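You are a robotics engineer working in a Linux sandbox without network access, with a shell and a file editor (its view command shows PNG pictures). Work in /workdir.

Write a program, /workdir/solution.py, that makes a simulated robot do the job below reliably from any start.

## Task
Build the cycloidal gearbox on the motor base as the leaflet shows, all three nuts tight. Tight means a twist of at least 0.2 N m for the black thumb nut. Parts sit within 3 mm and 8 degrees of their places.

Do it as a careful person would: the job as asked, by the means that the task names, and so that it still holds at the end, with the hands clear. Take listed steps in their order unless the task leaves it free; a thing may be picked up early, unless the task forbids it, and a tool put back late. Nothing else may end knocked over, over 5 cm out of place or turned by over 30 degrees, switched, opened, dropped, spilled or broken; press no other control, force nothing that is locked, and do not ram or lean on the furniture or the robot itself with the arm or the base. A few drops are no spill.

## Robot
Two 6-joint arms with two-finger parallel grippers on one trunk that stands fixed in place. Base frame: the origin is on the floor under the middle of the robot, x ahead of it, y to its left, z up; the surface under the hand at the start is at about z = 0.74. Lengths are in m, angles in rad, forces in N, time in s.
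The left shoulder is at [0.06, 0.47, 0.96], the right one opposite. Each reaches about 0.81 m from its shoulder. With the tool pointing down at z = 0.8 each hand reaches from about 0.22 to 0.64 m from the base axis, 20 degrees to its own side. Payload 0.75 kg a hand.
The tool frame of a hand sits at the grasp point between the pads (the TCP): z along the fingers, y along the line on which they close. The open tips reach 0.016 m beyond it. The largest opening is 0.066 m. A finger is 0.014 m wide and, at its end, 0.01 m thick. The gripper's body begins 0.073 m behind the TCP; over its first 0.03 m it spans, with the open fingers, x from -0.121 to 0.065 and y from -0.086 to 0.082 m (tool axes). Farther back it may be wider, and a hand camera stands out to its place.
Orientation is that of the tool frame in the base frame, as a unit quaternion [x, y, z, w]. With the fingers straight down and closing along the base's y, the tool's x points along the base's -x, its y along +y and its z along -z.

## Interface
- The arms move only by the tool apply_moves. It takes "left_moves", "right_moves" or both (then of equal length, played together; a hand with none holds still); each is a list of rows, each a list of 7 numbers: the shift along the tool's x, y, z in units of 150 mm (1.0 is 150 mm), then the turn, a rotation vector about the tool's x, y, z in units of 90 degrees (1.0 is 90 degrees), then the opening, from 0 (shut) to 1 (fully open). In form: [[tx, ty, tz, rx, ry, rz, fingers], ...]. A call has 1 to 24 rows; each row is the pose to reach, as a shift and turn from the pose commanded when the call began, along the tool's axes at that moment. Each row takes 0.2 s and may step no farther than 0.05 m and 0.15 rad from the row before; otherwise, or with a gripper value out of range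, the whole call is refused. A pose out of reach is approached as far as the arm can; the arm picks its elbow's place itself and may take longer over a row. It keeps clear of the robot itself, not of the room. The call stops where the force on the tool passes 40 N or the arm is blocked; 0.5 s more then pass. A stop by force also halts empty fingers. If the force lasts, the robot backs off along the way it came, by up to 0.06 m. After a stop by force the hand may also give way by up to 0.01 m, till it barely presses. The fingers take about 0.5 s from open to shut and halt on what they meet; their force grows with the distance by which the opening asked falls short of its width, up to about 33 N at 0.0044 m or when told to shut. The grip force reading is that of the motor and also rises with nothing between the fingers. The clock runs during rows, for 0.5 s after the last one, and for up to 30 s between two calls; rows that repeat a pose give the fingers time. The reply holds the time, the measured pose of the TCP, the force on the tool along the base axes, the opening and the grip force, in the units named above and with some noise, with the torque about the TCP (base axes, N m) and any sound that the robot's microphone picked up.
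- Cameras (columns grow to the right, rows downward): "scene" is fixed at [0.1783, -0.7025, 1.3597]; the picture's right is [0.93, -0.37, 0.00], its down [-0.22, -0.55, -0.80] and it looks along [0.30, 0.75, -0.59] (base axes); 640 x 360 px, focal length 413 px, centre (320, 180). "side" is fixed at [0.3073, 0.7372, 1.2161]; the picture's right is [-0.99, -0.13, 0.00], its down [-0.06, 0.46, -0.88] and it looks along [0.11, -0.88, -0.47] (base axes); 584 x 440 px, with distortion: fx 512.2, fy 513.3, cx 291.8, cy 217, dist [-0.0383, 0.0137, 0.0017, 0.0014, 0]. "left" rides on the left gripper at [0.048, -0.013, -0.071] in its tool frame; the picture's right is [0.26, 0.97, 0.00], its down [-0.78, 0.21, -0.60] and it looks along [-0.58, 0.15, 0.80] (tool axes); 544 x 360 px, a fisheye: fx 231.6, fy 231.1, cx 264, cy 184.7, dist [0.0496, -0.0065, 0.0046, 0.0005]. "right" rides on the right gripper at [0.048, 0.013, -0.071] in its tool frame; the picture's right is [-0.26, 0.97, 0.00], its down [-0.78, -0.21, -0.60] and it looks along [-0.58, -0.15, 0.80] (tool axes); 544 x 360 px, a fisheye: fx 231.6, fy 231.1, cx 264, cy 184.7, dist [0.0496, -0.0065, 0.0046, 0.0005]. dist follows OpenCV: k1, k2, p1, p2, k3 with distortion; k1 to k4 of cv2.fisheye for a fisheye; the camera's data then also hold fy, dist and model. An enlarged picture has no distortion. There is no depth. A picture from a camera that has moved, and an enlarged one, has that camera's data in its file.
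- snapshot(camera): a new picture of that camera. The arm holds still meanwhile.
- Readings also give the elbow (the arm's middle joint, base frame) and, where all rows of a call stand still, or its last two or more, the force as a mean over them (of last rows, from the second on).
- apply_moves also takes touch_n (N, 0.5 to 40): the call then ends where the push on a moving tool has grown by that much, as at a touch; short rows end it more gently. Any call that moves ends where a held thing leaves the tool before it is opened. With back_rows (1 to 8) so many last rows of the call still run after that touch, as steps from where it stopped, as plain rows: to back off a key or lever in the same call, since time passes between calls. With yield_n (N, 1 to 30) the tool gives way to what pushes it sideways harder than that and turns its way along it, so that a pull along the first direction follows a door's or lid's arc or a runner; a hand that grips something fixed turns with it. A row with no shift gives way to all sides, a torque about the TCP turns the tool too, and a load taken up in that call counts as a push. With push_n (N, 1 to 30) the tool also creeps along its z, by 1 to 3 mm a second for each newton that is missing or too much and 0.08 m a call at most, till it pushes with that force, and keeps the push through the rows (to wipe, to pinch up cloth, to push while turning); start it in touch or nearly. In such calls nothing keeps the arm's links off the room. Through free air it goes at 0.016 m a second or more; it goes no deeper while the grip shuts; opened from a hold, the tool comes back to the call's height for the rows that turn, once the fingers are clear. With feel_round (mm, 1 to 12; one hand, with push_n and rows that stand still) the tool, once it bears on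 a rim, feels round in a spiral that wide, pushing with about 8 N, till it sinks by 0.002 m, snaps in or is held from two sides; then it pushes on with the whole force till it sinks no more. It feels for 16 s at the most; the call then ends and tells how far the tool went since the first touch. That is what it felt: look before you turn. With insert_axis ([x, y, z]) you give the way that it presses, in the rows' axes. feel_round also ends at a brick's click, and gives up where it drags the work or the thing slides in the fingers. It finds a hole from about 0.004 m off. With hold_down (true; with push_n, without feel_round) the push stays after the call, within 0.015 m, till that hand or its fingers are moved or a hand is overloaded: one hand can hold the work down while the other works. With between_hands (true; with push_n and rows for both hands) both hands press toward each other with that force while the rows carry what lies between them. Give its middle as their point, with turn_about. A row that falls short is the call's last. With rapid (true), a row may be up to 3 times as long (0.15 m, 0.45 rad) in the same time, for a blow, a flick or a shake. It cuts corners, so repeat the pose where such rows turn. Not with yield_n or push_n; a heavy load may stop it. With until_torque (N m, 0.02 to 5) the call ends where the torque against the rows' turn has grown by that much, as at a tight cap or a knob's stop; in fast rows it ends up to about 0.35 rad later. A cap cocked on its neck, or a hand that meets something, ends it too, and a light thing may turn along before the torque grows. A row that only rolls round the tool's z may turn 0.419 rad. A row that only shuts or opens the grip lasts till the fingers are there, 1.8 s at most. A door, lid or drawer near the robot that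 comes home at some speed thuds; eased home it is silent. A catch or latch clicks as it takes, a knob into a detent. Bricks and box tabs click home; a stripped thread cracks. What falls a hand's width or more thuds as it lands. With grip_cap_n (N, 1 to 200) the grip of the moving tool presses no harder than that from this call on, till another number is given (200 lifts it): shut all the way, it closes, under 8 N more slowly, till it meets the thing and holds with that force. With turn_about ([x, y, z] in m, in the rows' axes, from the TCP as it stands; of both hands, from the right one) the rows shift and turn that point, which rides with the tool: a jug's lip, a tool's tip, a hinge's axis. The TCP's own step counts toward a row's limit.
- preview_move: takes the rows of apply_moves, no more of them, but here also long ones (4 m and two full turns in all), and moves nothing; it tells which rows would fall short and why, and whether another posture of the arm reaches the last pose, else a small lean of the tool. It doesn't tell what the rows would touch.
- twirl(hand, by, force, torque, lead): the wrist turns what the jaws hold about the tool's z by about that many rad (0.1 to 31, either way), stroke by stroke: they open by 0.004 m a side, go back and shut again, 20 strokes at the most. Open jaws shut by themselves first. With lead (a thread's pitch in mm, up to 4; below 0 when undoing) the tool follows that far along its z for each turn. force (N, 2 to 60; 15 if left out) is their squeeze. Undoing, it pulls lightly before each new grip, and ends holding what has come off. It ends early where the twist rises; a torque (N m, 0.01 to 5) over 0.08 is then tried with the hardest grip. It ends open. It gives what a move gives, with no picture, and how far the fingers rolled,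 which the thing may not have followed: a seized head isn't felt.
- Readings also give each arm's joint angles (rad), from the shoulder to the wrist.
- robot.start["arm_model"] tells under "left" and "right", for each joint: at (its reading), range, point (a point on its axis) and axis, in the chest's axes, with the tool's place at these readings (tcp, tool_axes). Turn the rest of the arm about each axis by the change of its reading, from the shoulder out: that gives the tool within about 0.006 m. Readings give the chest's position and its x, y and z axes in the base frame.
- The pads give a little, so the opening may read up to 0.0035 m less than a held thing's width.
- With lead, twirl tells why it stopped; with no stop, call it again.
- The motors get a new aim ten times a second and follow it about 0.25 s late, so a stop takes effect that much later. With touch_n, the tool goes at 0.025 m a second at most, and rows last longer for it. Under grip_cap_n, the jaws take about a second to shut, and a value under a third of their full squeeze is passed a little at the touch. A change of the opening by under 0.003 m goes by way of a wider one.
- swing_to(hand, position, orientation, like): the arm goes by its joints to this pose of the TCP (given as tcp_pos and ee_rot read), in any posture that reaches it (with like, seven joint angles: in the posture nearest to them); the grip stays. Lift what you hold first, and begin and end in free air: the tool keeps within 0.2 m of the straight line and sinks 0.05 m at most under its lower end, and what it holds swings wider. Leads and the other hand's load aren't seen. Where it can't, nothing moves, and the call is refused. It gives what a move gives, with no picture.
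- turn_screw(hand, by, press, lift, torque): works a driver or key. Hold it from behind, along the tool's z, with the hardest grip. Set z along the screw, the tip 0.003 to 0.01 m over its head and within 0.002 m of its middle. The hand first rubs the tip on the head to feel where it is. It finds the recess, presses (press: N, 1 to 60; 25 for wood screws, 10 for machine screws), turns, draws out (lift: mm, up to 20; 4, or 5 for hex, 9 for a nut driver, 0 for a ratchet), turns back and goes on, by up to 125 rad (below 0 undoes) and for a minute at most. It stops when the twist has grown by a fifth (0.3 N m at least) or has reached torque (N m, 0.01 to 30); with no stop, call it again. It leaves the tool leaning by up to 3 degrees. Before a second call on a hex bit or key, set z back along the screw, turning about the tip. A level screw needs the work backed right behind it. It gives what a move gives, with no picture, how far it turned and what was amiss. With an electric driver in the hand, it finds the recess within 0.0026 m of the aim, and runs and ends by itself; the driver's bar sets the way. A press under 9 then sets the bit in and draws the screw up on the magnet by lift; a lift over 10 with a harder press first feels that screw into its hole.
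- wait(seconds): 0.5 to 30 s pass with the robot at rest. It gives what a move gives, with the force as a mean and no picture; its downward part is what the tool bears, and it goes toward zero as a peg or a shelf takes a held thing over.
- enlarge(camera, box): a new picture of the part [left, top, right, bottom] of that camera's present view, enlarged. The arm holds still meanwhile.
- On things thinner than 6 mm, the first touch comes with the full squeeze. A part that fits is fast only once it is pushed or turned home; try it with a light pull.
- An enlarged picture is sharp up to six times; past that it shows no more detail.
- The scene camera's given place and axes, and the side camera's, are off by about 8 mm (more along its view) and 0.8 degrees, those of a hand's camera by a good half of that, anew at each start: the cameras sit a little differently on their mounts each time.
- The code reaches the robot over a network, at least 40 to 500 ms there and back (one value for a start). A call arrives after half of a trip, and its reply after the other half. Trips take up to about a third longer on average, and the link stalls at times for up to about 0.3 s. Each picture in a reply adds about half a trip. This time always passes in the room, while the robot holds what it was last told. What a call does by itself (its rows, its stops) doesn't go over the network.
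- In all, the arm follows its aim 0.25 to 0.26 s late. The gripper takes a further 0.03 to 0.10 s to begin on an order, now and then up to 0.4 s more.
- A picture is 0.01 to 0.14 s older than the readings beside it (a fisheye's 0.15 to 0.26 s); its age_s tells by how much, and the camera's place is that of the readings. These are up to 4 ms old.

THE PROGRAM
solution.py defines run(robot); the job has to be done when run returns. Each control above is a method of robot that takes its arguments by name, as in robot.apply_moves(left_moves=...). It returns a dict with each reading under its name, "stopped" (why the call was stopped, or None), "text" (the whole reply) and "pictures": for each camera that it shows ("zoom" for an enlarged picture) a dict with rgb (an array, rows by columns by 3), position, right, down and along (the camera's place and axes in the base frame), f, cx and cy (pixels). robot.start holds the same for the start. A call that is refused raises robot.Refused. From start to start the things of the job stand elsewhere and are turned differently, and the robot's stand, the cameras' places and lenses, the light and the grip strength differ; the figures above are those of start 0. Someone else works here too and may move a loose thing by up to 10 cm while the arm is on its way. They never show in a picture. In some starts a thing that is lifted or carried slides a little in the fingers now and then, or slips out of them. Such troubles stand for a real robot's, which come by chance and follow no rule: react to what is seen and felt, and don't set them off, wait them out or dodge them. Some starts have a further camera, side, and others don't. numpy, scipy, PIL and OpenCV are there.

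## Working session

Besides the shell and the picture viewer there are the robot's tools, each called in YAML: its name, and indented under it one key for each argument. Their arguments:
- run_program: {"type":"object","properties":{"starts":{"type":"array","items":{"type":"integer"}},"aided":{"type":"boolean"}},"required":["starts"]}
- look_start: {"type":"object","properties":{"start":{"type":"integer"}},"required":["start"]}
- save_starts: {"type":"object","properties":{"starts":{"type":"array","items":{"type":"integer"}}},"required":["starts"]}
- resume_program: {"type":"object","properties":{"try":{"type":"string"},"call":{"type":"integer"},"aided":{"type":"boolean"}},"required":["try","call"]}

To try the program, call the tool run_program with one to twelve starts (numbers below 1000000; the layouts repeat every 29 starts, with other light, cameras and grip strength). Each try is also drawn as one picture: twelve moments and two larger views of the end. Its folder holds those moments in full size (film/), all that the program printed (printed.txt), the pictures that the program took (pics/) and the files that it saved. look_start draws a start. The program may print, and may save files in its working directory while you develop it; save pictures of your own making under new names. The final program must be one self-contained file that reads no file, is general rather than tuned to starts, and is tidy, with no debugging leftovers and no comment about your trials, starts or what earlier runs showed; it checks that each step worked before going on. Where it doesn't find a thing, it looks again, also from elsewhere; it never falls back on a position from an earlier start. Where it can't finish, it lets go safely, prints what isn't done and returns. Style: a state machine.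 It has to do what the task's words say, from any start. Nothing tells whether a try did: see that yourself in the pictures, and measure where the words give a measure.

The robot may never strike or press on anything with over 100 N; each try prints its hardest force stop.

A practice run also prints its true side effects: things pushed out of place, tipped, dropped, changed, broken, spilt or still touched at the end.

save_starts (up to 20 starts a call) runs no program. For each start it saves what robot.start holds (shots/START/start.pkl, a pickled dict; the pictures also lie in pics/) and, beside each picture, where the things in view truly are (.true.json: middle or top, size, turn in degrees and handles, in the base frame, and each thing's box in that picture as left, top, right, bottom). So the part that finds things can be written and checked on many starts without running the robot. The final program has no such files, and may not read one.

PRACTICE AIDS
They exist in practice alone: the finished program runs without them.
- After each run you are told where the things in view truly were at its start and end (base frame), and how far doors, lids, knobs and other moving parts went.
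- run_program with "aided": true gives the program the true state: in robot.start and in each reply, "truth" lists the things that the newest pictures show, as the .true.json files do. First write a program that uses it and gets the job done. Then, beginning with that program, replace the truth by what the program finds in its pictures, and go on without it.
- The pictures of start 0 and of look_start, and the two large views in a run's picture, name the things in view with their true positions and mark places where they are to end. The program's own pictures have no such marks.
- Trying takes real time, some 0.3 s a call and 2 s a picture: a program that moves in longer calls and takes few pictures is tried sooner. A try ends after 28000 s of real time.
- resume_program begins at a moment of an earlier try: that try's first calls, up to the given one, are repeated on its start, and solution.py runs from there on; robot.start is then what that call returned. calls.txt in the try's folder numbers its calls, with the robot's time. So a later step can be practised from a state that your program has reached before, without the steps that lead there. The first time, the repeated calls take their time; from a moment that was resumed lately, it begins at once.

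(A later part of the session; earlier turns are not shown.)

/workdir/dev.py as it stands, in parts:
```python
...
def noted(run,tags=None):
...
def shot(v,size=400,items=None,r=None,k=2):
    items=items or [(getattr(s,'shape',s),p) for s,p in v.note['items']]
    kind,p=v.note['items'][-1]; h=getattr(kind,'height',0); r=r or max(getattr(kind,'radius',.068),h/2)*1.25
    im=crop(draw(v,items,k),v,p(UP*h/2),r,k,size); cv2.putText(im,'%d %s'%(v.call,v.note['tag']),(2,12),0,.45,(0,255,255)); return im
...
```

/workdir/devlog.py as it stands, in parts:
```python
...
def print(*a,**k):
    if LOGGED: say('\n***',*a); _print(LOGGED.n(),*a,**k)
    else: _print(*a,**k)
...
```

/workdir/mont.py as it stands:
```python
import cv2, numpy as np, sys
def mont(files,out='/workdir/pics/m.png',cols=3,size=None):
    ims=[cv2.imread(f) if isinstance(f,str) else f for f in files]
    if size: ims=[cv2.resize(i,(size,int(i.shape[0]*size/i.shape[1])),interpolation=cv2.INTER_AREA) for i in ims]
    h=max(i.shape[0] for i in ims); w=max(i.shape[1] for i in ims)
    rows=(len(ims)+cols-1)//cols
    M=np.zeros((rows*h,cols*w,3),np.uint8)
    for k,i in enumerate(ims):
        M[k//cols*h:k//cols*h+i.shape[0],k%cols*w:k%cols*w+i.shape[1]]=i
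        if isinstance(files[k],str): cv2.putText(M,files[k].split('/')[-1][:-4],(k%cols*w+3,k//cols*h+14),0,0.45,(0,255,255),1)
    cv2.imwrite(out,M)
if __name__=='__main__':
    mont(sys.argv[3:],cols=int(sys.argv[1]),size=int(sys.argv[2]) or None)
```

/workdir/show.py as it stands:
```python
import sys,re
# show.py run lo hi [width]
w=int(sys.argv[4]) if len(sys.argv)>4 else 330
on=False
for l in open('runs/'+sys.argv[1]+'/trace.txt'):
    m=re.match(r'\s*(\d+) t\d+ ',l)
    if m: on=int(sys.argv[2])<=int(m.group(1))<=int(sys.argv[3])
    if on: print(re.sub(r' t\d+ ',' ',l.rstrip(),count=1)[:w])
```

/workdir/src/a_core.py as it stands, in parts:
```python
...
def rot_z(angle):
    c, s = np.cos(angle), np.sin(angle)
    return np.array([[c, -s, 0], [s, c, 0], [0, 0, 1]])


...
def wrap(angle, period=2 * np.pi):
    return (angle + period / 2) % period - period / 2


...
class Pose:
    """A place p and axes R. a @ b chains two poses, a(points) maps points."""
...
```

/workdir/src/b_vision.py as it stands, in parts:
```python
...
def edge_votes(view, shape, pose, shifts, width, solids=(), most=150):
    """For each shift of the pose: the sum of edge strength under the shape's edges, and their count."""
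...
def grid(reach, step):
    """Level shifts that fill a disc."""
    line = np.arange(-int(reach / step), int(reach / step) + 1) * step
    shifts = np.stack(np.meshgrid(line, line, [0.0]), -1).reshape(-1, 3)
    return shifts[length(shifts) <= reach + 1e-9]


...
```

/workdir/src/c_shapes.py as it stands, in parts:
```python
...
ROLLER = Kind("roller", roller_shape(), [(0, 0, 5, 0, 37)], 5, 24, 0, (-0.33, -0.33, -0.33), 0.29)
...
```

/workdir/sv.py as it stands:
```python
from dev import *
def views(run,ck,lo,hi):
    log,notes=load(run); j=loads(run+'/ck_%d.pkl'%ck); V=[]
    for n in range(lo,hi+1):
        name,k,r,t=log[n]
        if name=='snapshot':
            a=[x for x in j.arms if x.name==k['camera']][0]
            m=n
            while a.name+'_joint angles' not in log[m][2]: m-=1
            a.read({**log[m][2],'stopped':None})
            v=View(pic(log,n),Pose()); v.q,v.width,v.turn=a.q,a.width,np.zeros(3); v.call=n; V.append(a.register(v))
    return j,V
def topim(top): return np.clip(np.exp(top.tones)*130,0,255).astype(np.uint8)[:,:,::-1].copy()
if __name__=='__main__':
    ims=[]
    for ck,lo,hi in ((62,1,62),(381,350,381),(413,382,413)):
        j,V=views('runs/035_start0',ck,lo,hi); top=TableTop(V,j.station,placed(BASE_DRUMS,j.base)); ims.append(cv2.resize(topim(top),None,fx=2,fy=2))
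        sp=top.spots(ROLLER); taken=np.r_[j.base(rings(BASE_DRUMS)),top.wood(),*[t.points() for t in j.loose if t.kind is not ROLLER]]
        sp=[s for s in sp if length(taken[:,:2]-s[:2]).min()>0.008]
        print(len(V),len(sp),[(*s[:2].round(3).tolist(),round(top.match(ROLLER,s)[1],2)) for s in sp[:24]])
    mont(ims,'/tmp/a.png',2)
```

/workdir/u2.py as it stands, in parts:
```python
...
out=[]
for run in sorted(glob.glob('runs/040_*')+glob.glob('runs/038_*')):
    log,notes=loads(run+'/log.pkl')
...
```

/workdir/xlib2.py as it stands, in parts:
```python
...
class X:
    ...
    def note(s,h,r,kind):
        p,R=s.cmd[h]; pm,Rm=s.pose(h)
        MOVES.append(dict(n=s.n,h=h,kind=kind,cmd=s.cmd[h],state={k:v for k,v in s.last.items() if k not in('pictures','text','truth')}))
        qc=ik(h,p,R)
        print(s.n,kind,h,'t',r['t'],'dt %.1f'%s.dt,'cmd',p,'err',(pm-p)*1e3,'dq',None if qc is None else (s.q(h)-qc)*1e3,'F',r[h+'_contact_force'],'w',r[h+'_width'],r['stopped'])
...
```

View /workdir/runs/040_start15/film.png

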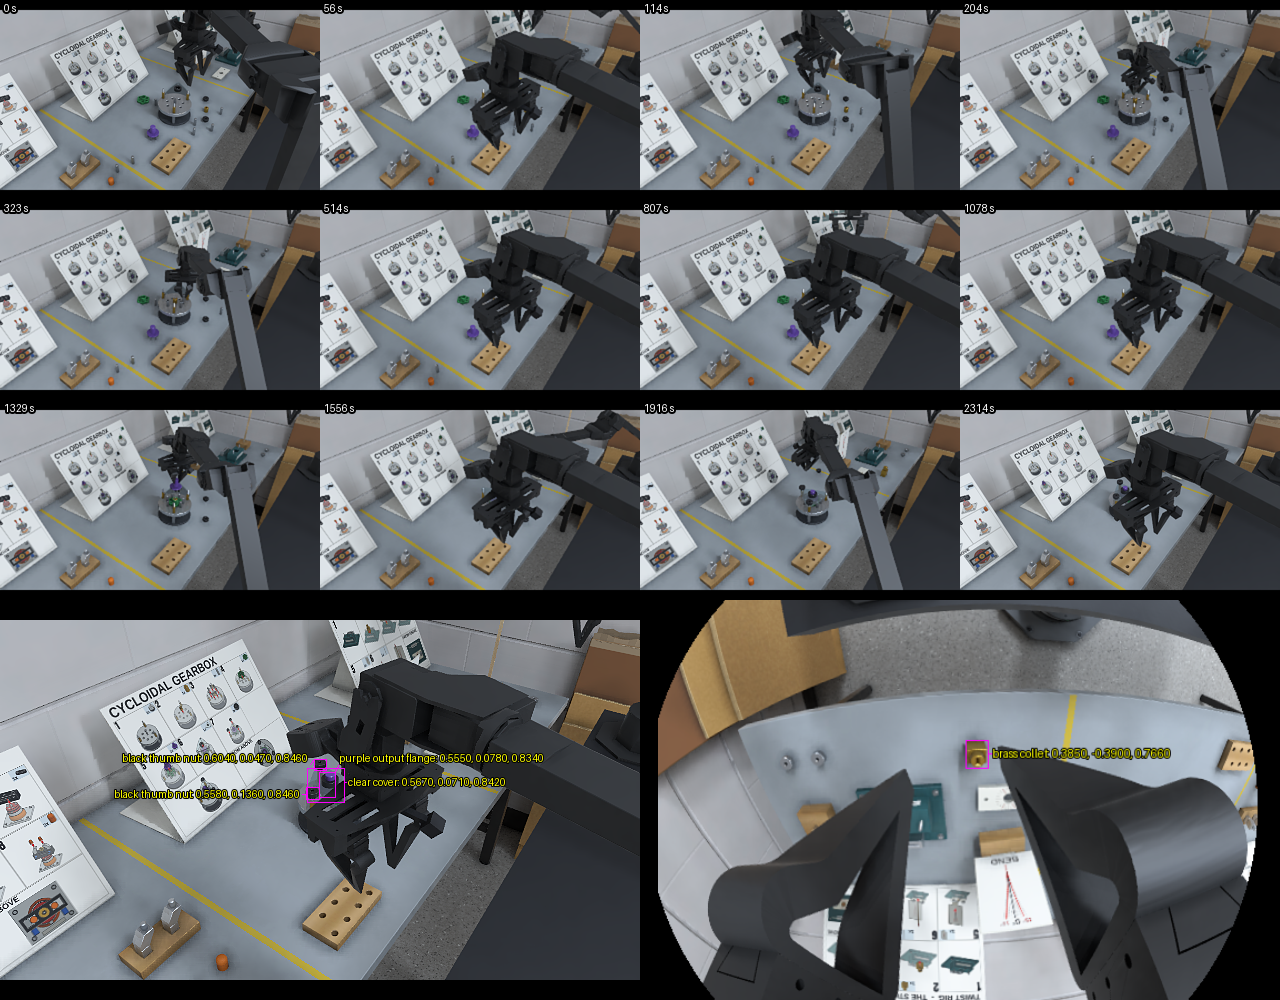

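```bash
cd /workdir && python3 show.py 040_start15 705 1040 330 | cut -c1-330 | head -60; cat q7.py
```

```text
  705 screw base 0.50/1267 (-0.1,-0.3,-0.0,-0.5) seated 0.87 (-0.6,-0.3,-0.1,-0.0) PAST 0.0 (0.852, -90.0) go (-0.4,-0.3,-0.8) w24.9 w35.9 w25.4 w36.1 w25.0 w36.1 w25.0 w35.9 w24.7 w36.0 w25.1 w36.3 w25.3 w36.1 go (-0.8,-0.1,-0.9) base 0.52/1260 (-0.1,0.4,0.0,-0.8) seated 0.87 (-0.4,-0.2,-6.0,-0.0) PAST -24.0 (0.847, -90.0)
  740 tighten base 0.53/1378 (0.2,-0.1,-0.2,-0.3) seated 0.87 (-0.4,-0.2,-6.1,-0.0) PAST -24.0 (0.847, -90.0) go (1.0,0.6,-1.5) w24.4 T9 T10 T11 T16 T20 T31 T44 T34 T16 T27 T28 w44.1 go (0.5,0.5,0.6)
  758 tighten base 0.52/1397 (-0.1,0.1,-0.1,-2.7) seated 0.86 (-0.5,-0.3,-6.1,-0.0) PAST 27.0 (0.846, -90.0) go (0.3,0.4,-0.9) w24.5 T36 T32 T13 T32 T32 T24 T43 T40 T32 T20 T37 w44.5 go (0.1,0.9,-0.9)
  776 tighten base 0.53/1374 (-0.2,-0.1,-0.2,1.2) seated 0.87 (-0.4,-0.3,-6.1,-0.0) PAST 31.0 (0.846, -90.0) go (-0.2,-0.6,-0.6) w24.5 T32 T35 T24 T21 T40 T28 T24 T40 T30 T17 T29 w44.3 go (0.8,1.2,-0.4)
  794 tighten base 0.52/1386 (0.4,0.1,-0.1,-4.2) seated 0.86 (-0.6,-0.3,-6.2,-0.0) PAST 34.0 (0.846, -90.0)
*** A nut is tight, at a twist of 0.44 N m.
796 choose plan left tilt 0.46 cost 0.7
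  796 approach nut [ 0.441 -0.084] look 0.81 (0.0,-0.6,0.7,-0.0) plan left tilt 0.47 cost 0.7
  798 take go (-0.3,0.3,-1.0) look 0.85 (-1.1,0.7,0.4,-0.0) go (0.6,0.1,-1.2) w24.1 go (-0.2,-0.8,-0.4)
  803 bring hand 0.86 (-0.8,0.2,-0.4,-1.4,-0.0) seat 0.6
  805 insert hand 0.79 (-0.4,0.2,0.7,-2.1,1.3) base 0.52/1012 (-1.0,0.7,1.2,0.7) off (0.9,-0.7,24.5,2.1,-9.0,4.5) go (-0.3,0.2,-0.3) base 0.54/1062 (0.4,-0.1,0.7,2.4) off (-0.4,0.4,14.0,3.5,-0.3,2.2) go (-0.2,0.7,-1.1) go (0.0,0.6,-0.1) go (0.2,0.3,-0.9) go (0.4,0.3,3.2) hand 0.81 (0.1,0.1,-0.2,-4.3,0.3) base 0.53/1026 (0.4,0.2,
  815 inspect base 0.49/1010 (-0.5,0.2,1.6,-5.6) seated 0.85 (0.0,-0.1,-0.3,0.0) PAST 0.0 (0.852, -90.0)
  816 screw base 0.51/1215 (0.1,-0.0,1.1,6.7) seated 0.86 (0.0,-0.3,-0.4,0.0) PAST 0.0 (0.852, -90.0) go (-1.5,-0.4,-1.2) w26.0 w35.9 w26.1 w35.8 w25.6 w36.1 w26.1 w36.5 w26.0 w35.8 w25.9 w36.3 w25.7
*** Setback: stopped in row 10 (left hand): the held thing left the tool; the commanded pose is now the measured one
  847 recover w7.8
  851 revisit
  852 inspect base 0.53/827 (-0.3,0.0,1.0,-4.6) seated 0.84 (0.1,-0.2,-6.2,-0.0) PAST -135.0 (0.847, -90.0)
  853 screw base 0.49/1216 (0.1,-0.0,0.9,6.0) seated 0.84 (0.1,-0.5,-6.0,0.0) PAST -135.0 (0.847, -90.0) go (-0.3,0.4,-0.5) w26.0
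*** Setback: stopped in row 14 (left hand): the held thing left the tool; the commanded pose is now the measured one
  860 recover w8.1
  864 revisit
  866 inspect base 0.51/961 (10.6,1.1,1.4,-152.7) seated 0.85 (0.0,0.1,-6.4,0.0) PAST 8.0 (0.846, -99.0)
  867 screw base 0.52/1099 (0.4,-0.3,1.1,-8.1) seated 0.86 (0.0,0.3,-6.3,-0.0) PAST 8.0 (0.846, -99.0) go (-0.2,0.3,-1.7) w26.0
*** Setback: stopped in row 8 (left hand): the held thing left the tool; the commanded pose is now the measured one
  874 recover w8.0
  878 survey
  916 take_stock [('nu', 0.671, -0.217)]
  916 revisit
  919 inspect base 0.54/639 (-0.6,0.4,1.4,-9.2) seated 0.83 (-0.1,-0.2,-6.5,0.0) PAST 8.0 (0.846, -119.0)
  920 screw base 0.52/915 (-0.0,-0.2,1.3,-1.2) seated 0.86 (-0.0,0.1,-6.3,0.0) PAST 8.0 (0.846, -119.0) go (-0.1,-0.3,-1.9) w24.3
*** Setback: stopped in row 10 (left hand): the held thing left the tool; the commanded pose is now the measured one
  927 recover w7.9
  931 revisit
  932 inspect base 0.51/854 (3.7,-4.4,1.3,-35.1) seated 0.84 (0.2,0.0,-6.7,0.0) PAST 8.0 (0.846, -121.0)
  933 screw base 0.52/914 (0.2,0.1,1.4,3.7) seated 0.88 (0.1,-0.1,-6.3,-0.0) PAST 8.0 (0.846, -121.0) go (-0.0,0.0,-1.6) w26.4
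*** Setback: stopped in row 10 (left hand): the held thing left the tool; the commanded pose is now the measured one
  940 recover w8.0
  944 revisit
  945 inspect base 0.50/878 (0.4,0.8,1.7,-11.8) seated 0.84 (0.1,0.2,-6.4,0.0) PAST 10.0 (0.846, -121.0)
  946 screw base 0.51/917 (0.0,-0.5,1.5,2.9) seated 0.87 (0.0,0.0,-6.3,0.0) PAST 10.0 (0.846, -121.0) go (-0.3,0.8,-1.9) w25.6
*** Setback: stopped in row 7 (left hand): the held thing left the tool; the commanded pose is now the measured one
  953 recover w8.2
  957 survey
  988 take_stock [('nu', 0.671, -0.217)]
  988 revisit
  991 inspect base 0.53/670 (-0.8,0.4,1.7,-5.1) seated 0.84 (0.2,-0.0,-6.7,-0.0) PAST 11.0 (0.846, -113.0)
  992 screw base 0.49/860 (0.5,0.1,1.5,-9.1) seated 0.86 (0.2,0.2,-6.2,-0.0) PAST 11.0 (0.846, -113.0) go (-0.0,1.4,-1.3) w0.1
*** Setback: the fingers do not close on the nut
  998 recover w7.9
  1002 revisit
  1004 inspect base 0.53/869 (9.0,-3.5,1.2,-166.0) seated 0.86 (0.1,-0.1,-6.4,0.0) PAST 12.0 (0.846, -122.0)
  1005 screw base 0.67/708 (1.0,-0.2,-0.1,4.1) seated 0.84 (-0.4,-0.1,-5.5,0.0) PAST 12.0 (0.846, -122.0) go (-111.8,-107.0,4.8)
*** Setback: the fingers of the right hand do not get round the part
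  1012 recover
  1015 revisit
  1019 inspect base 0.51/778 (-1.1,0.8,2.0,-4.3) seated 0.86 (0.3,-0.1,-6.8,0.0) PAST 12.0 (0.846, -122.0)
  1020 screw base 0.67/694 (0.6,-1.2,-0.3,4.9) seated 0.85 (-0.5,-0.0,-5.4,0.0) PAST 12.0 (0.846, -122.0) go (-109.7,-107.4,-3.4) go (-110.3,-104.5,7.4)
*** Setback: the fingers of the right hand do not get round the part
  1030 give_up
  1033 put_aside
from dev import *
run='runs/'+sys.argv[1]; lo,hi=int(sys.argv[2]),int(sys.argv[3]); tags=sys.argv[4].split(',') if len(sys.argv)>4 else ['look','hand','seated']
V=[v for v in noted(run,tags) if lo<=v.call<=hi]
mont([shot(v,320,r=max(0.032,v.note['items'][-1][0].radius*1.3)) for v in V],'/tmp/a.png',min(5,len(V)))
```

```bash
cd /workdir && python3 q7.py 040_start15 530 650 look,hand
```

```text
(no output)
```

View /tmp/a.png

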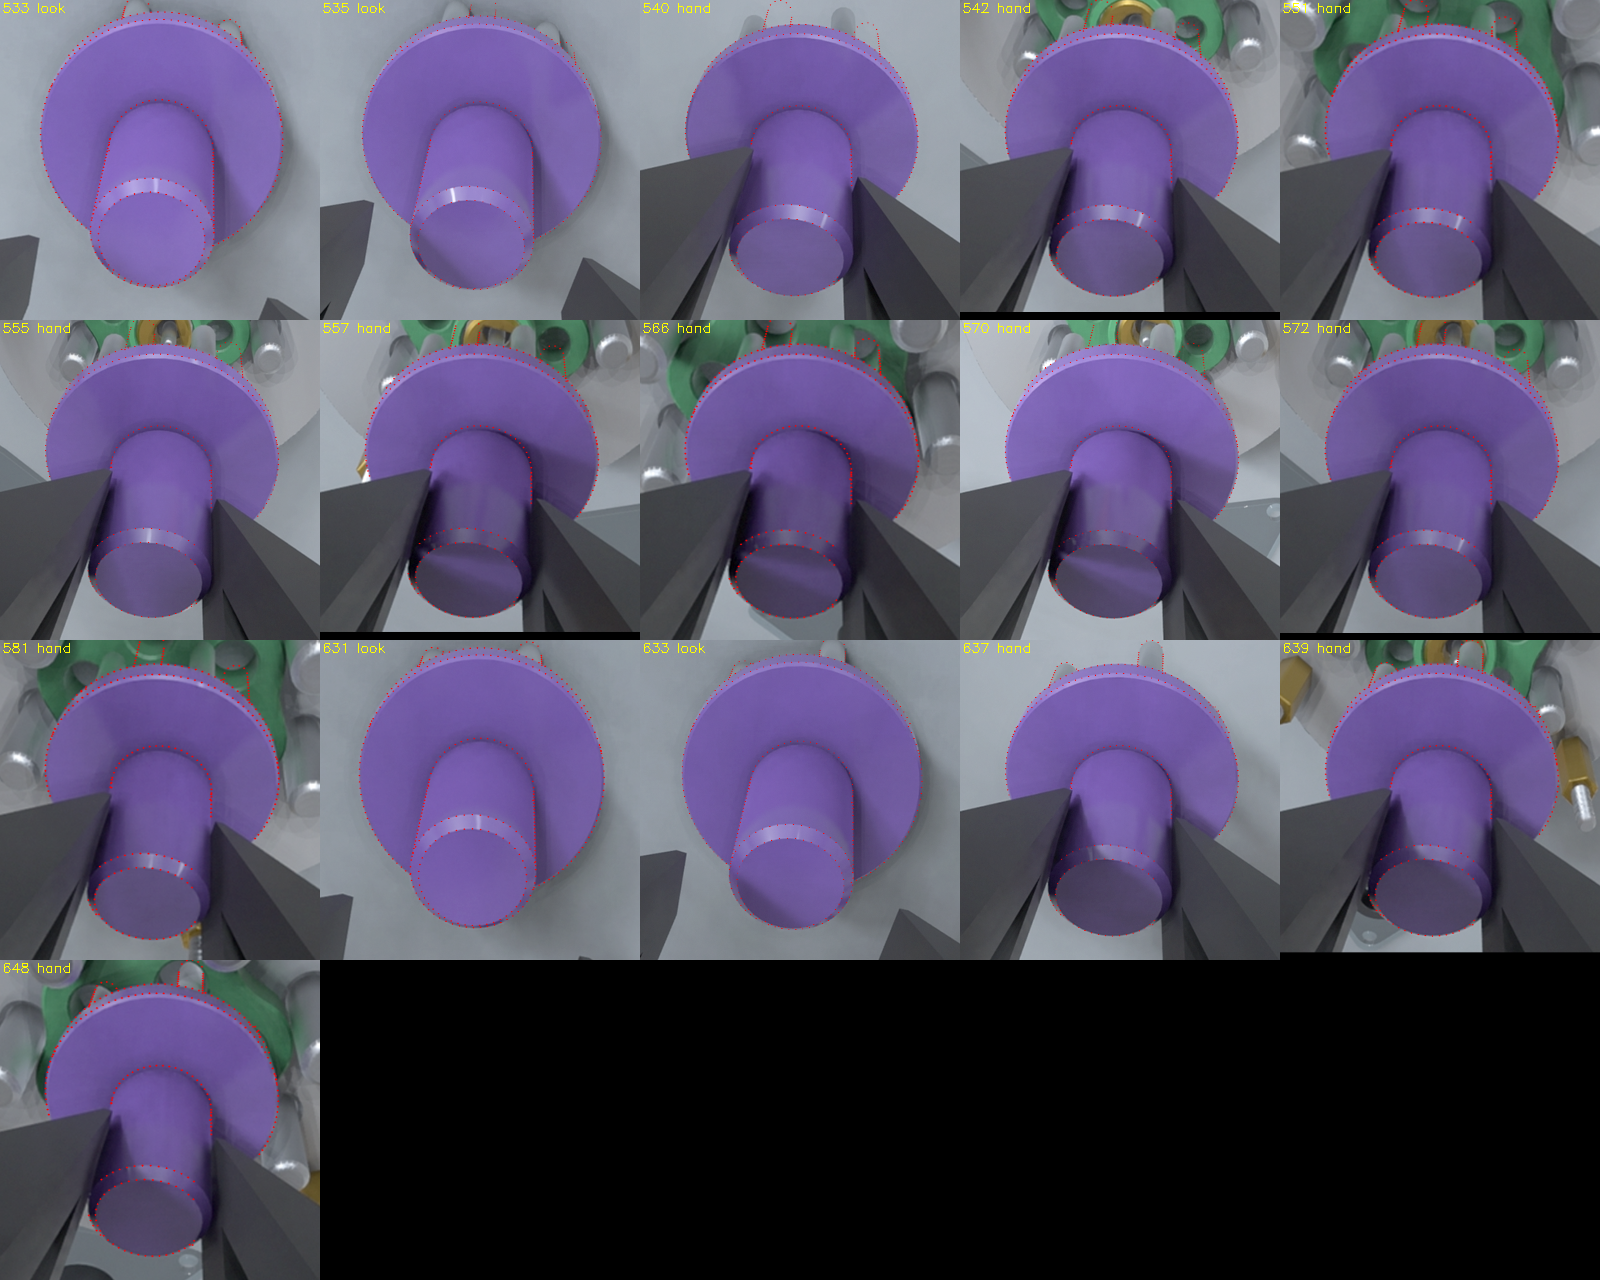

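```bash
cd /workdir && cat > u4.py <<'E'
from dev import *
def marks(shape):
    m=copy.copy(shape); p,t=shape.creases[:,0],shape.creases[:,1]
    m.creases=shape.creases[(abs((p[:,:2]*t[:,:2]).sum(1))>1e-7)|(t[:,2]!=0)]
    m.walls=[w for w in shape.walls if w[:2].any()]
    return m
for run in sorted(glob.glob('runs/040_*')):
    for v in noted(run,['look','hand']):
        kind,pose=v.note['items'][-1]
        if kind.name not in sys.argv[1:]: continue
        M=marks(kind.shape); per=2*np.pi/kind.symmetry; A=np.arange(-per/2,per/2,0.02); o=''
        for w in (0.0002,0.0004):
            S=[]
            for a in A:
                votes,counts=edge_votes(v,M,pose@Pose(R=rot_z(a)),grid(0.0003,0.0003),w,v.note['solids'],most=400); S.append((votes-0.15*counts).max())
            S=np.array(S); k=S.argmax(); other=S[abs(wrap(A-A[k],per))>0.1].max()
            o+='  best %5.2f %5.1f next %5.1f'%(A[k],S[k],other)
        print(run[-7:],v.call,v.note['tag'],kind.name,'yaw %.2f'%wrap(pose.yaw,per),o)
E
python3 u4.py flange cam
```

```text
start14 68 look cam yaw 2.66   best -0.04  27.6 next  26.5  best -0.00  31.5 next  29.5
start14 73 look cam yaw 2.66   best  0.02  32.0 next  28.0  best  0.06  34.1 next  32.6
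start14 75 look cam yaw 2.66   best  0.02  28.8 next  26.0  best  0.04  32.0 next  30.1
start14 79 hand cam yaw 2.67   best -0.02  33.2 next  30.1  best  0.06  32.8 next  31.7
start14 82 hand cam yaw 1.54   best  0.06  32.4 next  30.2  best  0.08  29.8 next  29.6
start14 93 hand cam yaw 1.54   best -0.04  24.7 next  24.7  best -0.02  26.7 next  26.2
start14 355 look flange yaw 0.30   best -0.00  21.8 next  -1.1  best -0.00  22.3 next   1.3
start14 357 look flange yaw 0.30   best -0.00  27.5 next   1.3  best -0.00  28.0 next   7.4
start14 362 hand flange yaw 0.31   best -0.00  22.0 next  -2.4  best -0.00  25.0 next   0.2
start14 364 hand flange yaw -0.01   best  0.02  28.4 next   5.0  best  0.02  27.7 next   4.3
start14 373 hand flange yaw -0.01   best -0.00  16.8 next   3.2  best -0.00  16.5 next   2.4
start15 64 look cam yaw -0.14   best -0.00  33.3 next  28.3  best  0.02  31.7 next  29.1
start15 66 look cam yaw -0.13   best -0.02  27.0 next  24.9  best -0.02  29.9 next  27.3
start15 72 hand cam yaw -0.13   best  0.04  31.1 next  26.7  best  0.08  35.4 next  33.2
start15 75 hand cam yaw 1.55   best  0.04  31.2 next  29.2  best  0.08  30.3 next  28.9
start15 86 hand cam yaw 1.58   best  0.02  27.9 next  26.9  best -0.00  28.3 next  27.0
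start15 533 look flange yaw -0.31   best -0.02   8.7 next   1.1  best -0.00   7.7 next   2.1
start15 535 look flange yaw 0.45   best  0.28  11.2 next   1.1  best  0.32   9.0 next   2.4
start15 540 hand flange yaw 0.42   best  0.32  18.1 next  -1.9  best  0.34  19.2 next  -1.7
start15 542 hand flange yaw -0.01   best  0.34  20.0 next  -0.5  best  0.34  19.7 next  -0.1
start15 551 hand flange yaw 0.07   best  0.28  18.4 next   0.2  best  0.28  17.7 next   2.2
start15 555 hand flange yaw -0.01   best  0.36  20.0 next   6.5  best  0.36  19.9 next   8.8
start15 557 hand flange yaw -0.05   best  0.42  20.5 next   4.4  best  0.42  20.2 next   3.5
start15 566 hand flange yaw 0.09   best  0.34  18.8 next   5.2  best  0.34  18.7 next   4.3
start15 570 hand flange yaw 0.01   best  0.40  20.9 next  11.0  best  0.42  17.5 next  10.6
start15 572 hand flange yaw -0.09   best  0.50  20.8 next   7.2  best  0.50  20.7 next   5.8
start15 581 hand flange yaw 0.03   best  0.50  19.3 next  -1.6  best  0.50  17.6 next  -1.1
start15 631 look flange yaw -0.04   best -0.00   5.3 next  -2.1  best  0.02   5.4 next  -1.0
start15 633 look flange yaw -0.05   best  0.02   9.0 next   1.4  best  0.02   7.8 next   2.0
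start15 637 hand flange yaw -0.05   best -0.00  17.3 next  -1.8  best  0.02  18.6 next   1.0
start15 639 hand flange yaw 0.00   best -0.00  13.5 next   7.1  best -0.00  11.0 next   6.8
start15 648 hand flange yaw -0.01   best  0.02   5.6 next   1.9  best  0.02   5.4 next   1.3
start19 66 look cam yaw 2.04   best -0.00  31.1 next  29.5  best -0.02  31.0 next  29.2
start19 68 look cam yaw 2.05   best  0.04  33.9 next  31.7  best -0.02  33.8 next  33.0
start19 72 hand cam yaw 2.04   best  0.04  25.7 next  25.0  best -0.00  22.5 next  20.3
start19 75 hand cam yaw 1.20   best -0.00  31.4 next  26.7  best  0.02  28.0 next  24.7
start19 87 look cam yaw 1.22   best  0.04  26.1 next  24.0  best  0.08  31.3 next  29.7
start19 89 look cam yaw 1.22   best  0.02  31.8 next  29.4  best  0.06  34.3 next  32.7
start19 93 hand cam yaw 1.22   best  0.08  36.9 next  34.8  best  0.04  34.4 next  34.1
start19 95 hand cam yaw 1.55   best  0.10  35.5 next  33.1  best  0.08  34.2 next  33.0
start19 106 hand cam yaw 1.56   best -0.04  22.5 next  21.7  best -0.04  23.5 next  22.1
start19 397 look flange yaw 0.32   best -0.22   2.1 next  -1.1  best -0.20   1.3 next  -0.4
start19 399 look flange yaw -0.44   best -0.52   4.4 next  -1.8  best -0.48   3.8 next   1.2
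start19 403 hand flange yaw -0.43   best  0.52   8.7 next  -0.6  best  0.52   8.3 next  -1.9
start19 405 hand flange yaw 0.17   best -0.52  10.0 next  -0.2  best  0.50  10.5 next  -0.3
start19 417 look flange yaw -0.36   best -0.02   9.9 next  -0.5  best -0.00   9.7 next   1.4
start19 419 look flange yaw -0.36   best -0.00  10.8 next   2.1  best -0.02  10.3 next   2.4
start19 421 look flange yaw -0.36   best  0.02  15.9 next   5.1  best -0.02  14.2 next   5.3
start19 428 hand flange yaw -0.36   best  0.02  21.1 next  -0.6  best  0.02  21.8 next  -0.8
start19 431 hand flange yaw -0.00   best -0.00  20.5 next  10.7  best -0.00  20.1 next  10.0
start19 440 hand flange yaw 0.01   best  0.02   4.8 next   2.1  best -0.00   4.7 next   0.6
_start2 67 look cam yaw -3.09   best -0.00  30.1 next  28.6  best -0.00  32.7 next  31.1
_start2 70 look cam yaw -3.11   best  0.02  31.3 next  28.4  best -0.02  33.0 next  32.1
_start2 72 look cam yaw -3.12   best -0.00  31.0 next  30.0  best -0.00  32.1 next  31.5
_start2 76 hand cam yaw -3.10   best  0.02  31.6 next  29.6  best  0.02  33.9 next  33.2
_start2 79 hand cam yaw 1.54   best  0.04  34.3 next  31.8  best  0.14  28.4 next  28.2
_start2 90 hand cam yaw 1.60   best -0.02  19.6 next  17.5  best -0.02  17.8 next  15.4
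_start2 283 look flange yaw 0.14   best -0.00  28.2 next  -0.7  best -0.00  28.5 next   4.0
_start2 285 look flange yaw 0.14   best -0.00  33.3 next   2.7  best -0.00  33.3 next  11.8
_start2 289 hand flange yaw 0.14   best -0.00  44.6 next  -2.0  best -0.00  48.9 next  -2.0
_start2 291 hand flange yaw 0.00   best -0.00  34.7 next   0.0  best -0.00  33.3 next   0.2
_start2 300 hand flange yaw -0.00   best  0.02  15.0 next   3.7  best  0.02  15.1 next   6.0
```

```bash
cd /workdir && python3 show.py 040_start14 255 272 620;  python3 show.py 040_start19 255 275 420; cat > u5.py <<'E'
from dev import *
ims=[]
for run in sorted(glob.glob('runs/040_*')):
    for v in noted(run,['seated']):
        kind,pose=v.note['items'][-1]
        if kind is ROLLER and ('14' in run or '15' in run): ims.append(shot(v,300,r=0.022))
mont(ims,'/tmp/a.png',6)
E
python3 u5.py; grep -h -A1 "inspect" runs/040*/trace.txt | grep -o "seated 0\.[0-7][^)]*)" | tr '\n' ' '
```

```text
  258 bring hand 0.90 (-0.5,0.8,-1.1,9.4,1.8) seat 0.8
  261 insert hand 0.86 (0.0,0.0,0.0,1.4,-0.1) base 0.72/1350 (-0.7,-1.2,0.6,0.1) off (1.6,1.2,80.0,-3.4,-6.3,-3.9) go (-0.7,-0.4,-1.9) base 0.72/998 (-0.1,0.5,0.7,0.7) off (-0.7,-0.8,15.0,1.6,2.8,-4.2) go (1.0,0.7,-1.9) go (0.2,-0.6,-1.2) go (-0.3,-0.1,-0.4) go (0.1,0.4,2.8) hand 0.80 (-0.1,-0.1,-0.0,-1.7,-1.1) base 0.72/798 (0.0,-0.0,0.6,-0.0) off (0.2,0.4,-0.1,1.3,-3.5,-0.3) w14.5 go (-0.6,0.6,-1.5)
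  271 inspect base 0.72/1131 (-0.2,-0.4,0.9,0.0) seated 0.65 (0.0,0.0,11.6,0.0)
*** Setback: the roller does not stay down on its seat
  272 recover
  256 bring hand 0.88 (-0.1,-1.2,-0.1,4.6,0.3) seat 0.2
  258 insert hand 0.85 (-0.1,-0.2,1.6,4.5,-0.5) base 0.71/705 (0.3,-0.9,-0.2,5.4) off (-0.5,1.6,73.2,-4.4,-5.0,-1.9) go (-0.7,0.4,-1.1) base 0.69/331 (-0.3,0.1,-1.0,2.8) off (-0.4,0.3,16.6,1.3,-1.1,-0.3) go (0.3,-0.3,-1.0) go (-0.3,-0.1,-2.0) go (0.2,0.3,0.1) go (0.7,0.9,2.0) hand 0.80 (0.6,-0.1,-0.0,27.7,-0.3) base 0.70/249 (0.2,0.0,-0.8,1.3) off (0.4,0.6,-1.1,-18.9,13.6,-1.7) w14.8 go (-0.5,-0.5,-2.1)
  268 inspect base 0.73/643 (-0.2,-0.4,-0.1,-4.4) seated 0.75 (-0.1,0.1,-0.0,-0.0)
269 choose
*** Setback: there is no room to grip the roller
  269 recover
  272 survey
seated 0.72 (0.1,-0.0,-0.6,0.0) seated 0.78 (-0.0,-0.1,-0.2,0.0) seated 0.75 (0.1,-0.1,1.6,-0.0) seated 0.75 (0.1,0.1,0.3,-0.0) seated 0.65 (0.0,0.0,11.6,0.0) seated 0.75 (0.1,-0.1,-0.3,0.0) seated 0.68 (0.1,-0.1,0.5,4.4) seated 0.78 (-0.0,-0.2,0.3,0.9) seated 0.77 (0.1,0.1,-0.1,0.0) seated 0.72 (0.2,-0.1,-0.5,-0.0) seated 0.78 (0.0,-0.1,0.0,0.0) seated 0.69 (0.1,-0.0,-0.7,0.0) seated 0.68 (-0.0,-0.0,2.3,0.0) seated 0.71 (0.0,-0.1,-0.4,0.0) seated 0.77 (0.1,0.0,1.4,0.0) seated 0.72 (0.1,0.2,0.6,-0.3) seated 0.71 (-0.1,0.1,0.4,0.0) seated 0.74 (-0.1,0.1,-0.2,-0.0) seated 0.77 (0.1,0.1,0.1,-0.0) seated 0.74 (0.1,-0.0,-0.2,-0.0) seated 0.77 (-0.0,-0.1,0.2,-0.0) seated 0.75 (-0.1,0.1,-0.0,-0.0) seated 0.73 (-0.1,0.1,-0.3,-0.0) seated 0.66 (0.1,-0.5,0.3,-4.1) seated 0.78 (-0.0,0.2,-0.4,9.5) seated 0.73 (0.1,-0.0,-0.7,-0.0) seated 0.68 (0.2,-0.1,0.1,-0.0) seated 0.73 (0.1,-0.1,1.3,0.0) seated 0.78 (0.0,-0.2,0.2,0.0) seated 0.77 (0.1,-0.0,-0.5,0.0) seated 0.78 (0.0,-0.0,0.2,0.0) seated 0.68 (-0.1,-0.2,0.4,-0.5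) 
```

View /tmp/a.png

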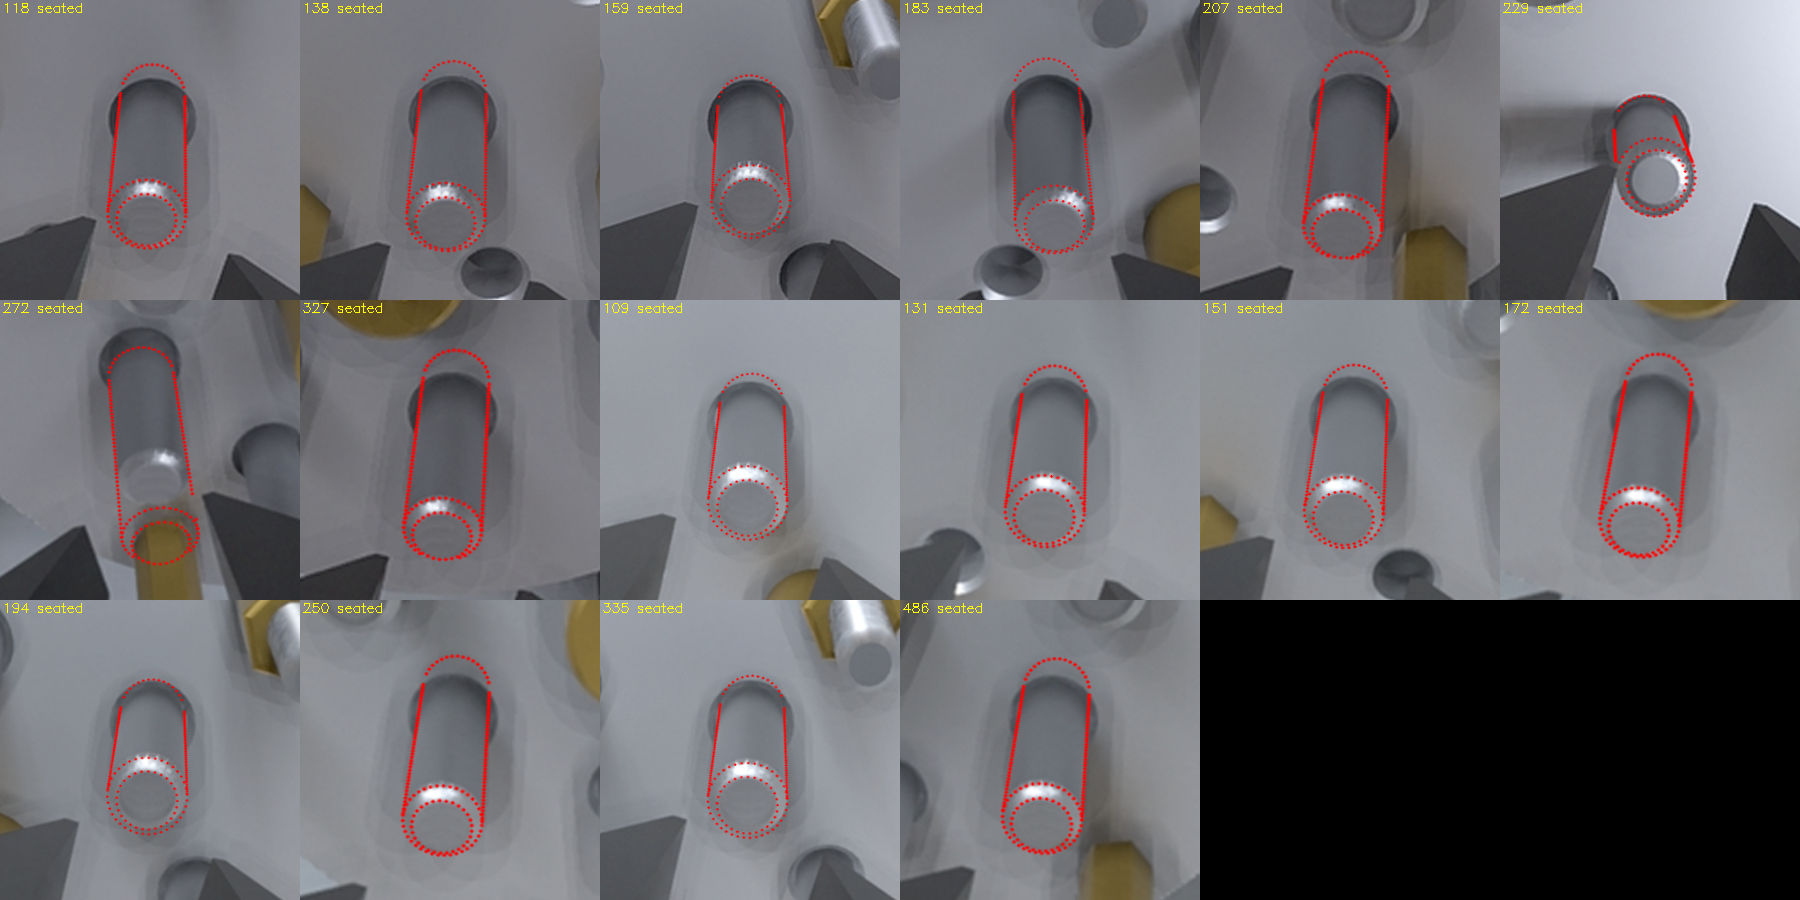

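```bash
cd /workdir && grep -E "take_stock|approach|Setback" runs/040_start15/trace.txt | cut -c1-330 | head -36; grep -E "take_stock" runs/040_start19/trace.txt | cut -c1-420 | head -3;  python3 show.py 040_start19 300 345 420; cat s4.py
```

```text
  61 t198 take_stock [('co', 0.583, -0.073), ('di', 0.669, 0.082), ('fl', 0.496, 0.233), ('ca', 0.402, -0.018), ('nu', 0.441, -0.085), ('nu', 0.377, 0.036), ('nu', 0.672, -0.217), ('ro', 0.4, 0.083), ('ro', 0.345, -0.039), ('ro', 0.376, 0.132), ('ro', 0.331, 0.073), ('ro', 0.495, 0.429), ('ro', 0.476, 0.371)] 
  61 t257 approach cam [ 0.402 -0.018] look 0.88 (1.4,0.1,1.5,-141.2) plan left tilt 0.20 cost 0.2 
  89 t366 approach roller [0.331 0.073] look 0.78 (0.5,-1.5,-1.0,0.0) plan left tilt 0.04 cost 0.0 
  109 t446 approach roller [0.376 0.132] look 0.78 (2.1,-0.2,-0.4,0.0) plan left tilt 0.11 cost 0.0 
  131 t541 approach roller [0.4   0.083] look 0.74 (0.9,-0.5,-0.5,-0.0) plan left tilt 0.12 cost 0.1 
  151 t633 approach roller [ 0.345 -0.039] look 0.76 (1.7,-1.2,-0.8,0.0) plan left tilt 0.27 cost 0.1 
  172 t718 approach roller [0.476 0.371] look 0.79 (0.0,-0.7,-1.5,0.0) plan left tilt 0.00 cost 0.6 
*** Setback: the roller does not stay down on its seat 
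  228 t896 take_stock [('ro', 0.487, 0.11), ('co', 0.583, -0.074), ('di', 0.669, 0.082), ('fl', 0.497, 0.233), ('nu', 0.441, -0.086), ('nu', 0.377, 0.037), ('nu', 0.672, -0.217), ('ro', 0.494, 0.428), ('ro', 0.755, 0.322)] 
  229 t949 approach roller [0.487 0.11 ] look 0.81 (-0.6,0.3,-1.8,0.0) plan left tilt 0.23 cost 0.6 
  250 t1019 approach roller [0.755 0.322] look 0.30 (-2.0,-10.5,-1.4,0.0) 
*** Setback: the roller is not where it was seen 
  294 t1135 take_stock [('co', 0.583, -0.074), ('di', 0.669, 0.081), ('fl', 0.496, 0.233), ('nu', 0.441, -0.085), ('nu', 0.377, 0.036), ('nu', 0.671, -0.217), ('ro', 0.493, 0.427)] 
  295 t1211 approach roller [0.493 0.427] look 0.81 (1.7,0.0,-0.7,0.0) plan left tilt 0.78 cost 2.4 
  314 t1276 approach roller [0.382 0.14 ] look 0.76 (0.7,-1.6,-0.4,0.0) plan left tilt 0.03 cost 0.0 
*** Setback: no roller is found 
  369 t1471 take_stock [('co', 0.583, -0.074), ('di', 0.669, 0.081), ('fl', 0.497, 0.232), ('nu', 0.441, -0.086), ('nu', 0.377, 0.037), ('nu', 0.671, -0.217), ('ro', 0.731, -0.233)] 
  369 t1503 approach roller [ 0.731 -0.233] look 0.05 (6.7,0.8,0.7,-0.0) 
*** Setback: the roller is not where it was seen 
  405 t1622 take_stock [('co', 0.584, -0.073), ('di', 0.669, 0.082), ('fl', 0.497, 0.233), ('nu', 0.441, -0.085), ('nu', 0.377, 0.037), ('nu', 0.672, -0.217), ('ro', 0.751, 0.477)] 
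  405 t1663 approach roller [0.751 0.477] look 0.18 (0.7,7.2,-0.7,-0.0) 
*** Setback: the roller is not where it was seen 
  442 t1757 take_stock [('co', 0.583, -0.074), ('di', 0.669, 0.081), ('fl', 0.497, 0.233), ('nu', 0.441, -0.086), ('nu', 0.377, 0.036), ('nu', 0.671, -0.217), ('ro', 0.603, 0.075)] 
  443 t1815 approach roller [0.603 0.075] look 0.85 (-0.6,-0.4,0.7,-0.0) plan left tilt 0.94 cost 4.9 
  464 t1866 approach roller [0.382 0.14 ] look 0.76 (1.5,-3.0,-1.6,0.0) plan left tilt 0.20 cost 0.1 
  486 t1943 approach disc [0.669 0.081] look 0.81 (-1.6,0.6,0.7,13.2) plan left tilt 0.78 cost 3.0 
  504 t2011 approach disc [0.362 0.12 ] look 0.85 (0.4,-2.5,0.6,3.7) plan left tilt 0.17 cost 0.1 
  530 t2078 approach flange [0.497 0.233] look 0.81 (-0.4,-0.2,-0.9,-10.2) plan left tilt 0.16 cost 0.1 
*** Setback: the flange stops 8 mm short of its seat 
*** Setback: the flange stops 8 mm short of its seat 
*** Setback: the flange stops 8 mm short of its seat 
  627 t2383 take_stock [('co', 0.583, -0.074), ('fl', 0.363, -0.042), ('nu', 0.441, -0.084), ('nu', 0.377, 0.036), ('nu', 0.672, -0.217)] 
  628 t2424 approach flange [ 0.363 -0.042] look 0.81 (-1.9,2.2,0.4,852.7) plan left tilt 0.17 cost 0.1 
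  653 t2491 approach cover [ 0.583 -0.074] look 0.74 (0.3,-0.2,0.1,19.7) plan right tilt 0.61 cost 1.0 
*** Setback: there is no place to put the cover 
  684 t2619 approach nut [0.377 0.036] look 0.84 (0.4,0.2,-0.5,-0.0) plan left tilt 0.05 cost 0.0 
  64 t200 take_stock [('co', 0.696, -0.288), ('di', 0.7, 0.146), ('fl', 0.495, 0.139), ('ca', 0.325, 0.203), ('nu', 0.535, -0.186), ('nu', 0.318, 0.013), ('nu', 0.363, -0.291), ('ro', 0.31, 0.137), ('ro', 0.637, 0.153), ('ro', 0.366, -0.069), ('ro', 0.627, -0.104), ('ro', 0.395, 0.234), ('ro', 0.449, 0.23), ('ro', 0.761, 0.327)] 
  302 t1169 take_stock [('co', 0.697, -0.29), ('di', 0.702, 0.145), ('fl', 0.494, 0.138), ('nu', 0.537, -0.185), ('nu', 0.318, 0.013), ('nu', 0.363, -0.291), ('ro', 0.508, 0.22)] 
  944 t3884 take_stock [] 
  302 take_stock [('co', 0.697, -0.29), ('di', 0.702, 0.145), ('fl', 0.494, 0.138), ('nu', 0.537, -0.185), ('nu', 0.318, 0.013), ('nu', 0.363, -0.291), ('ro', 0.508, 0.22)]
302 choose plan left tilt 0.03 cost 0.6
  302 approach roller [0.508 0.22 ] look 0.72 (0.8,0.5,-0.7,-0.0) plan left tilt 0.02 cost 0.6
  304 take go (0.5,-0.6,0.7) look 0.80 (0.1,-0.0,-0.1,0.0) go (0.7,-0.0,0.0) w8.5 go (0.6,0.1,-3.2)
  309 bring hand 0.87 (-0.0,1.0,0.1,5.7,0.5) stop 0.2
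  312 set_down hand 0.85 (-0.0,0.1,0.1,1.3,0.1) go (0.2,0.1,-0.1) go (0.2,0.0,-2.1) go (0.1,-0.2,1.1) go (-0.2,-0.2,0.0) go (0.5,-1.9,3.6) w14.6 go (-0.1,0.7,-4.1)
320 choose plan right tilt 0.18 cost 0.1
  322 approach roller [ 0.364 -0.031] look 0.77 (1.6,-1.5,-1.3,-0.0) plan right tilt 0.18 cost 0.1
  325 take go (0.7,-0.6,1.0) look 0.82 (-0.9,-0.3,0.5,-0.0) go (-0.7,0.9,-0.0) w8.6 go (-0.7,0.7,-1.5)
  330 bring hand 0.90 (0.1,1.3,0.6,8.7,1.1) seat 0.2
  332 insert hand 0.84 (0.0,-0.1,-0.1,-1.3,-0.6) base 0.69/1338 (-0.1,-0.3,0.1,1.2) off (-1.8,0.1,69.9,-1.6,4.3,1.2) go (-0.5,-1.0,-1.6) base 0.71/981 (-0.1,-0.3,-0.1,-1.1) off (-0.6,-0.9,15.5,-3.4,4.9,3.4) go (-1.2,-1.0,-3.6) go (-0.1,0.4,1.9) go (-0.1,0.2,-0.8) go (0.2,0.2,2.9) hand 0.81 (0.2,-0.1,-0.7,-8.6,-1.0) base 0.70/847 (0.3,0.1,0.1,-0.6) off (-0.2,-0.1,0.4,2.8,-11.5,-1.1) w14.6 go (-0.1,-0.2,-2.4)
  342 inspect base 0.70/1178 (-0.1,0.0,0.7,0.6) seated 0.73 (-0.1,0.1,-0.3,-0.0)
343 choose plan left tilt 0.69 cost 1.7
  345 approach disc [0.702 0.145] look 0.82 (-3.3,0.3,0.2,10.3) plan left tilt 0.68 cost 1.6
from sv import *
import re
ims=[]
for run in '038_start1 038_start4 038_start6 038_start8 036_start12 036_start19'.split():
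    run='runs/'+run; ck=min(int(f.split('_')[-1][:-4]) for f in glob.glob(run+'/ck_*.pkl'))
    j,V=views(run,ck,1,ck); xs,ys=np.arange(-0.27,0.3,.002),np.arange(-0.5,0.55,.002)
    P=np.stack(np.meshgrid(j.station[0]+xs,j.station[1]+ys,TABLE+0.005,indexing='ij'),-1)[:,:,0]; L=[]
    for v in V:
        px=v.project(P); seen=v.shows(px)&(length(P-v.pose.p)<0.6); t=v.sample(v.tones(),px); L.append(np.ma.array(t-np.median(t[seen],0),mask=np.repeat(~seen,3)))
    im=np.clip(np.exp(np.ma.median(np.ma.array(L),0).filled(0))*130,0,255).astype(np.uint8)[:,:,::-1].copy()
    cv2.rectangle(im,(int((0.5-0.345)/.002),int((0.27-0.215)/.002)),(int((0.5+0.395)/.002),int((0.27+0.255)/.002)),(0,0,255))
    im=cv2.resize(im[::-1,::-1],None,fx=1.5,fy=1.5); cv2.putText(im,run,(2,12),0,.5,(0,255,255)); ims.append(im)
mont(ims,'/tmp/a.png',2)
```

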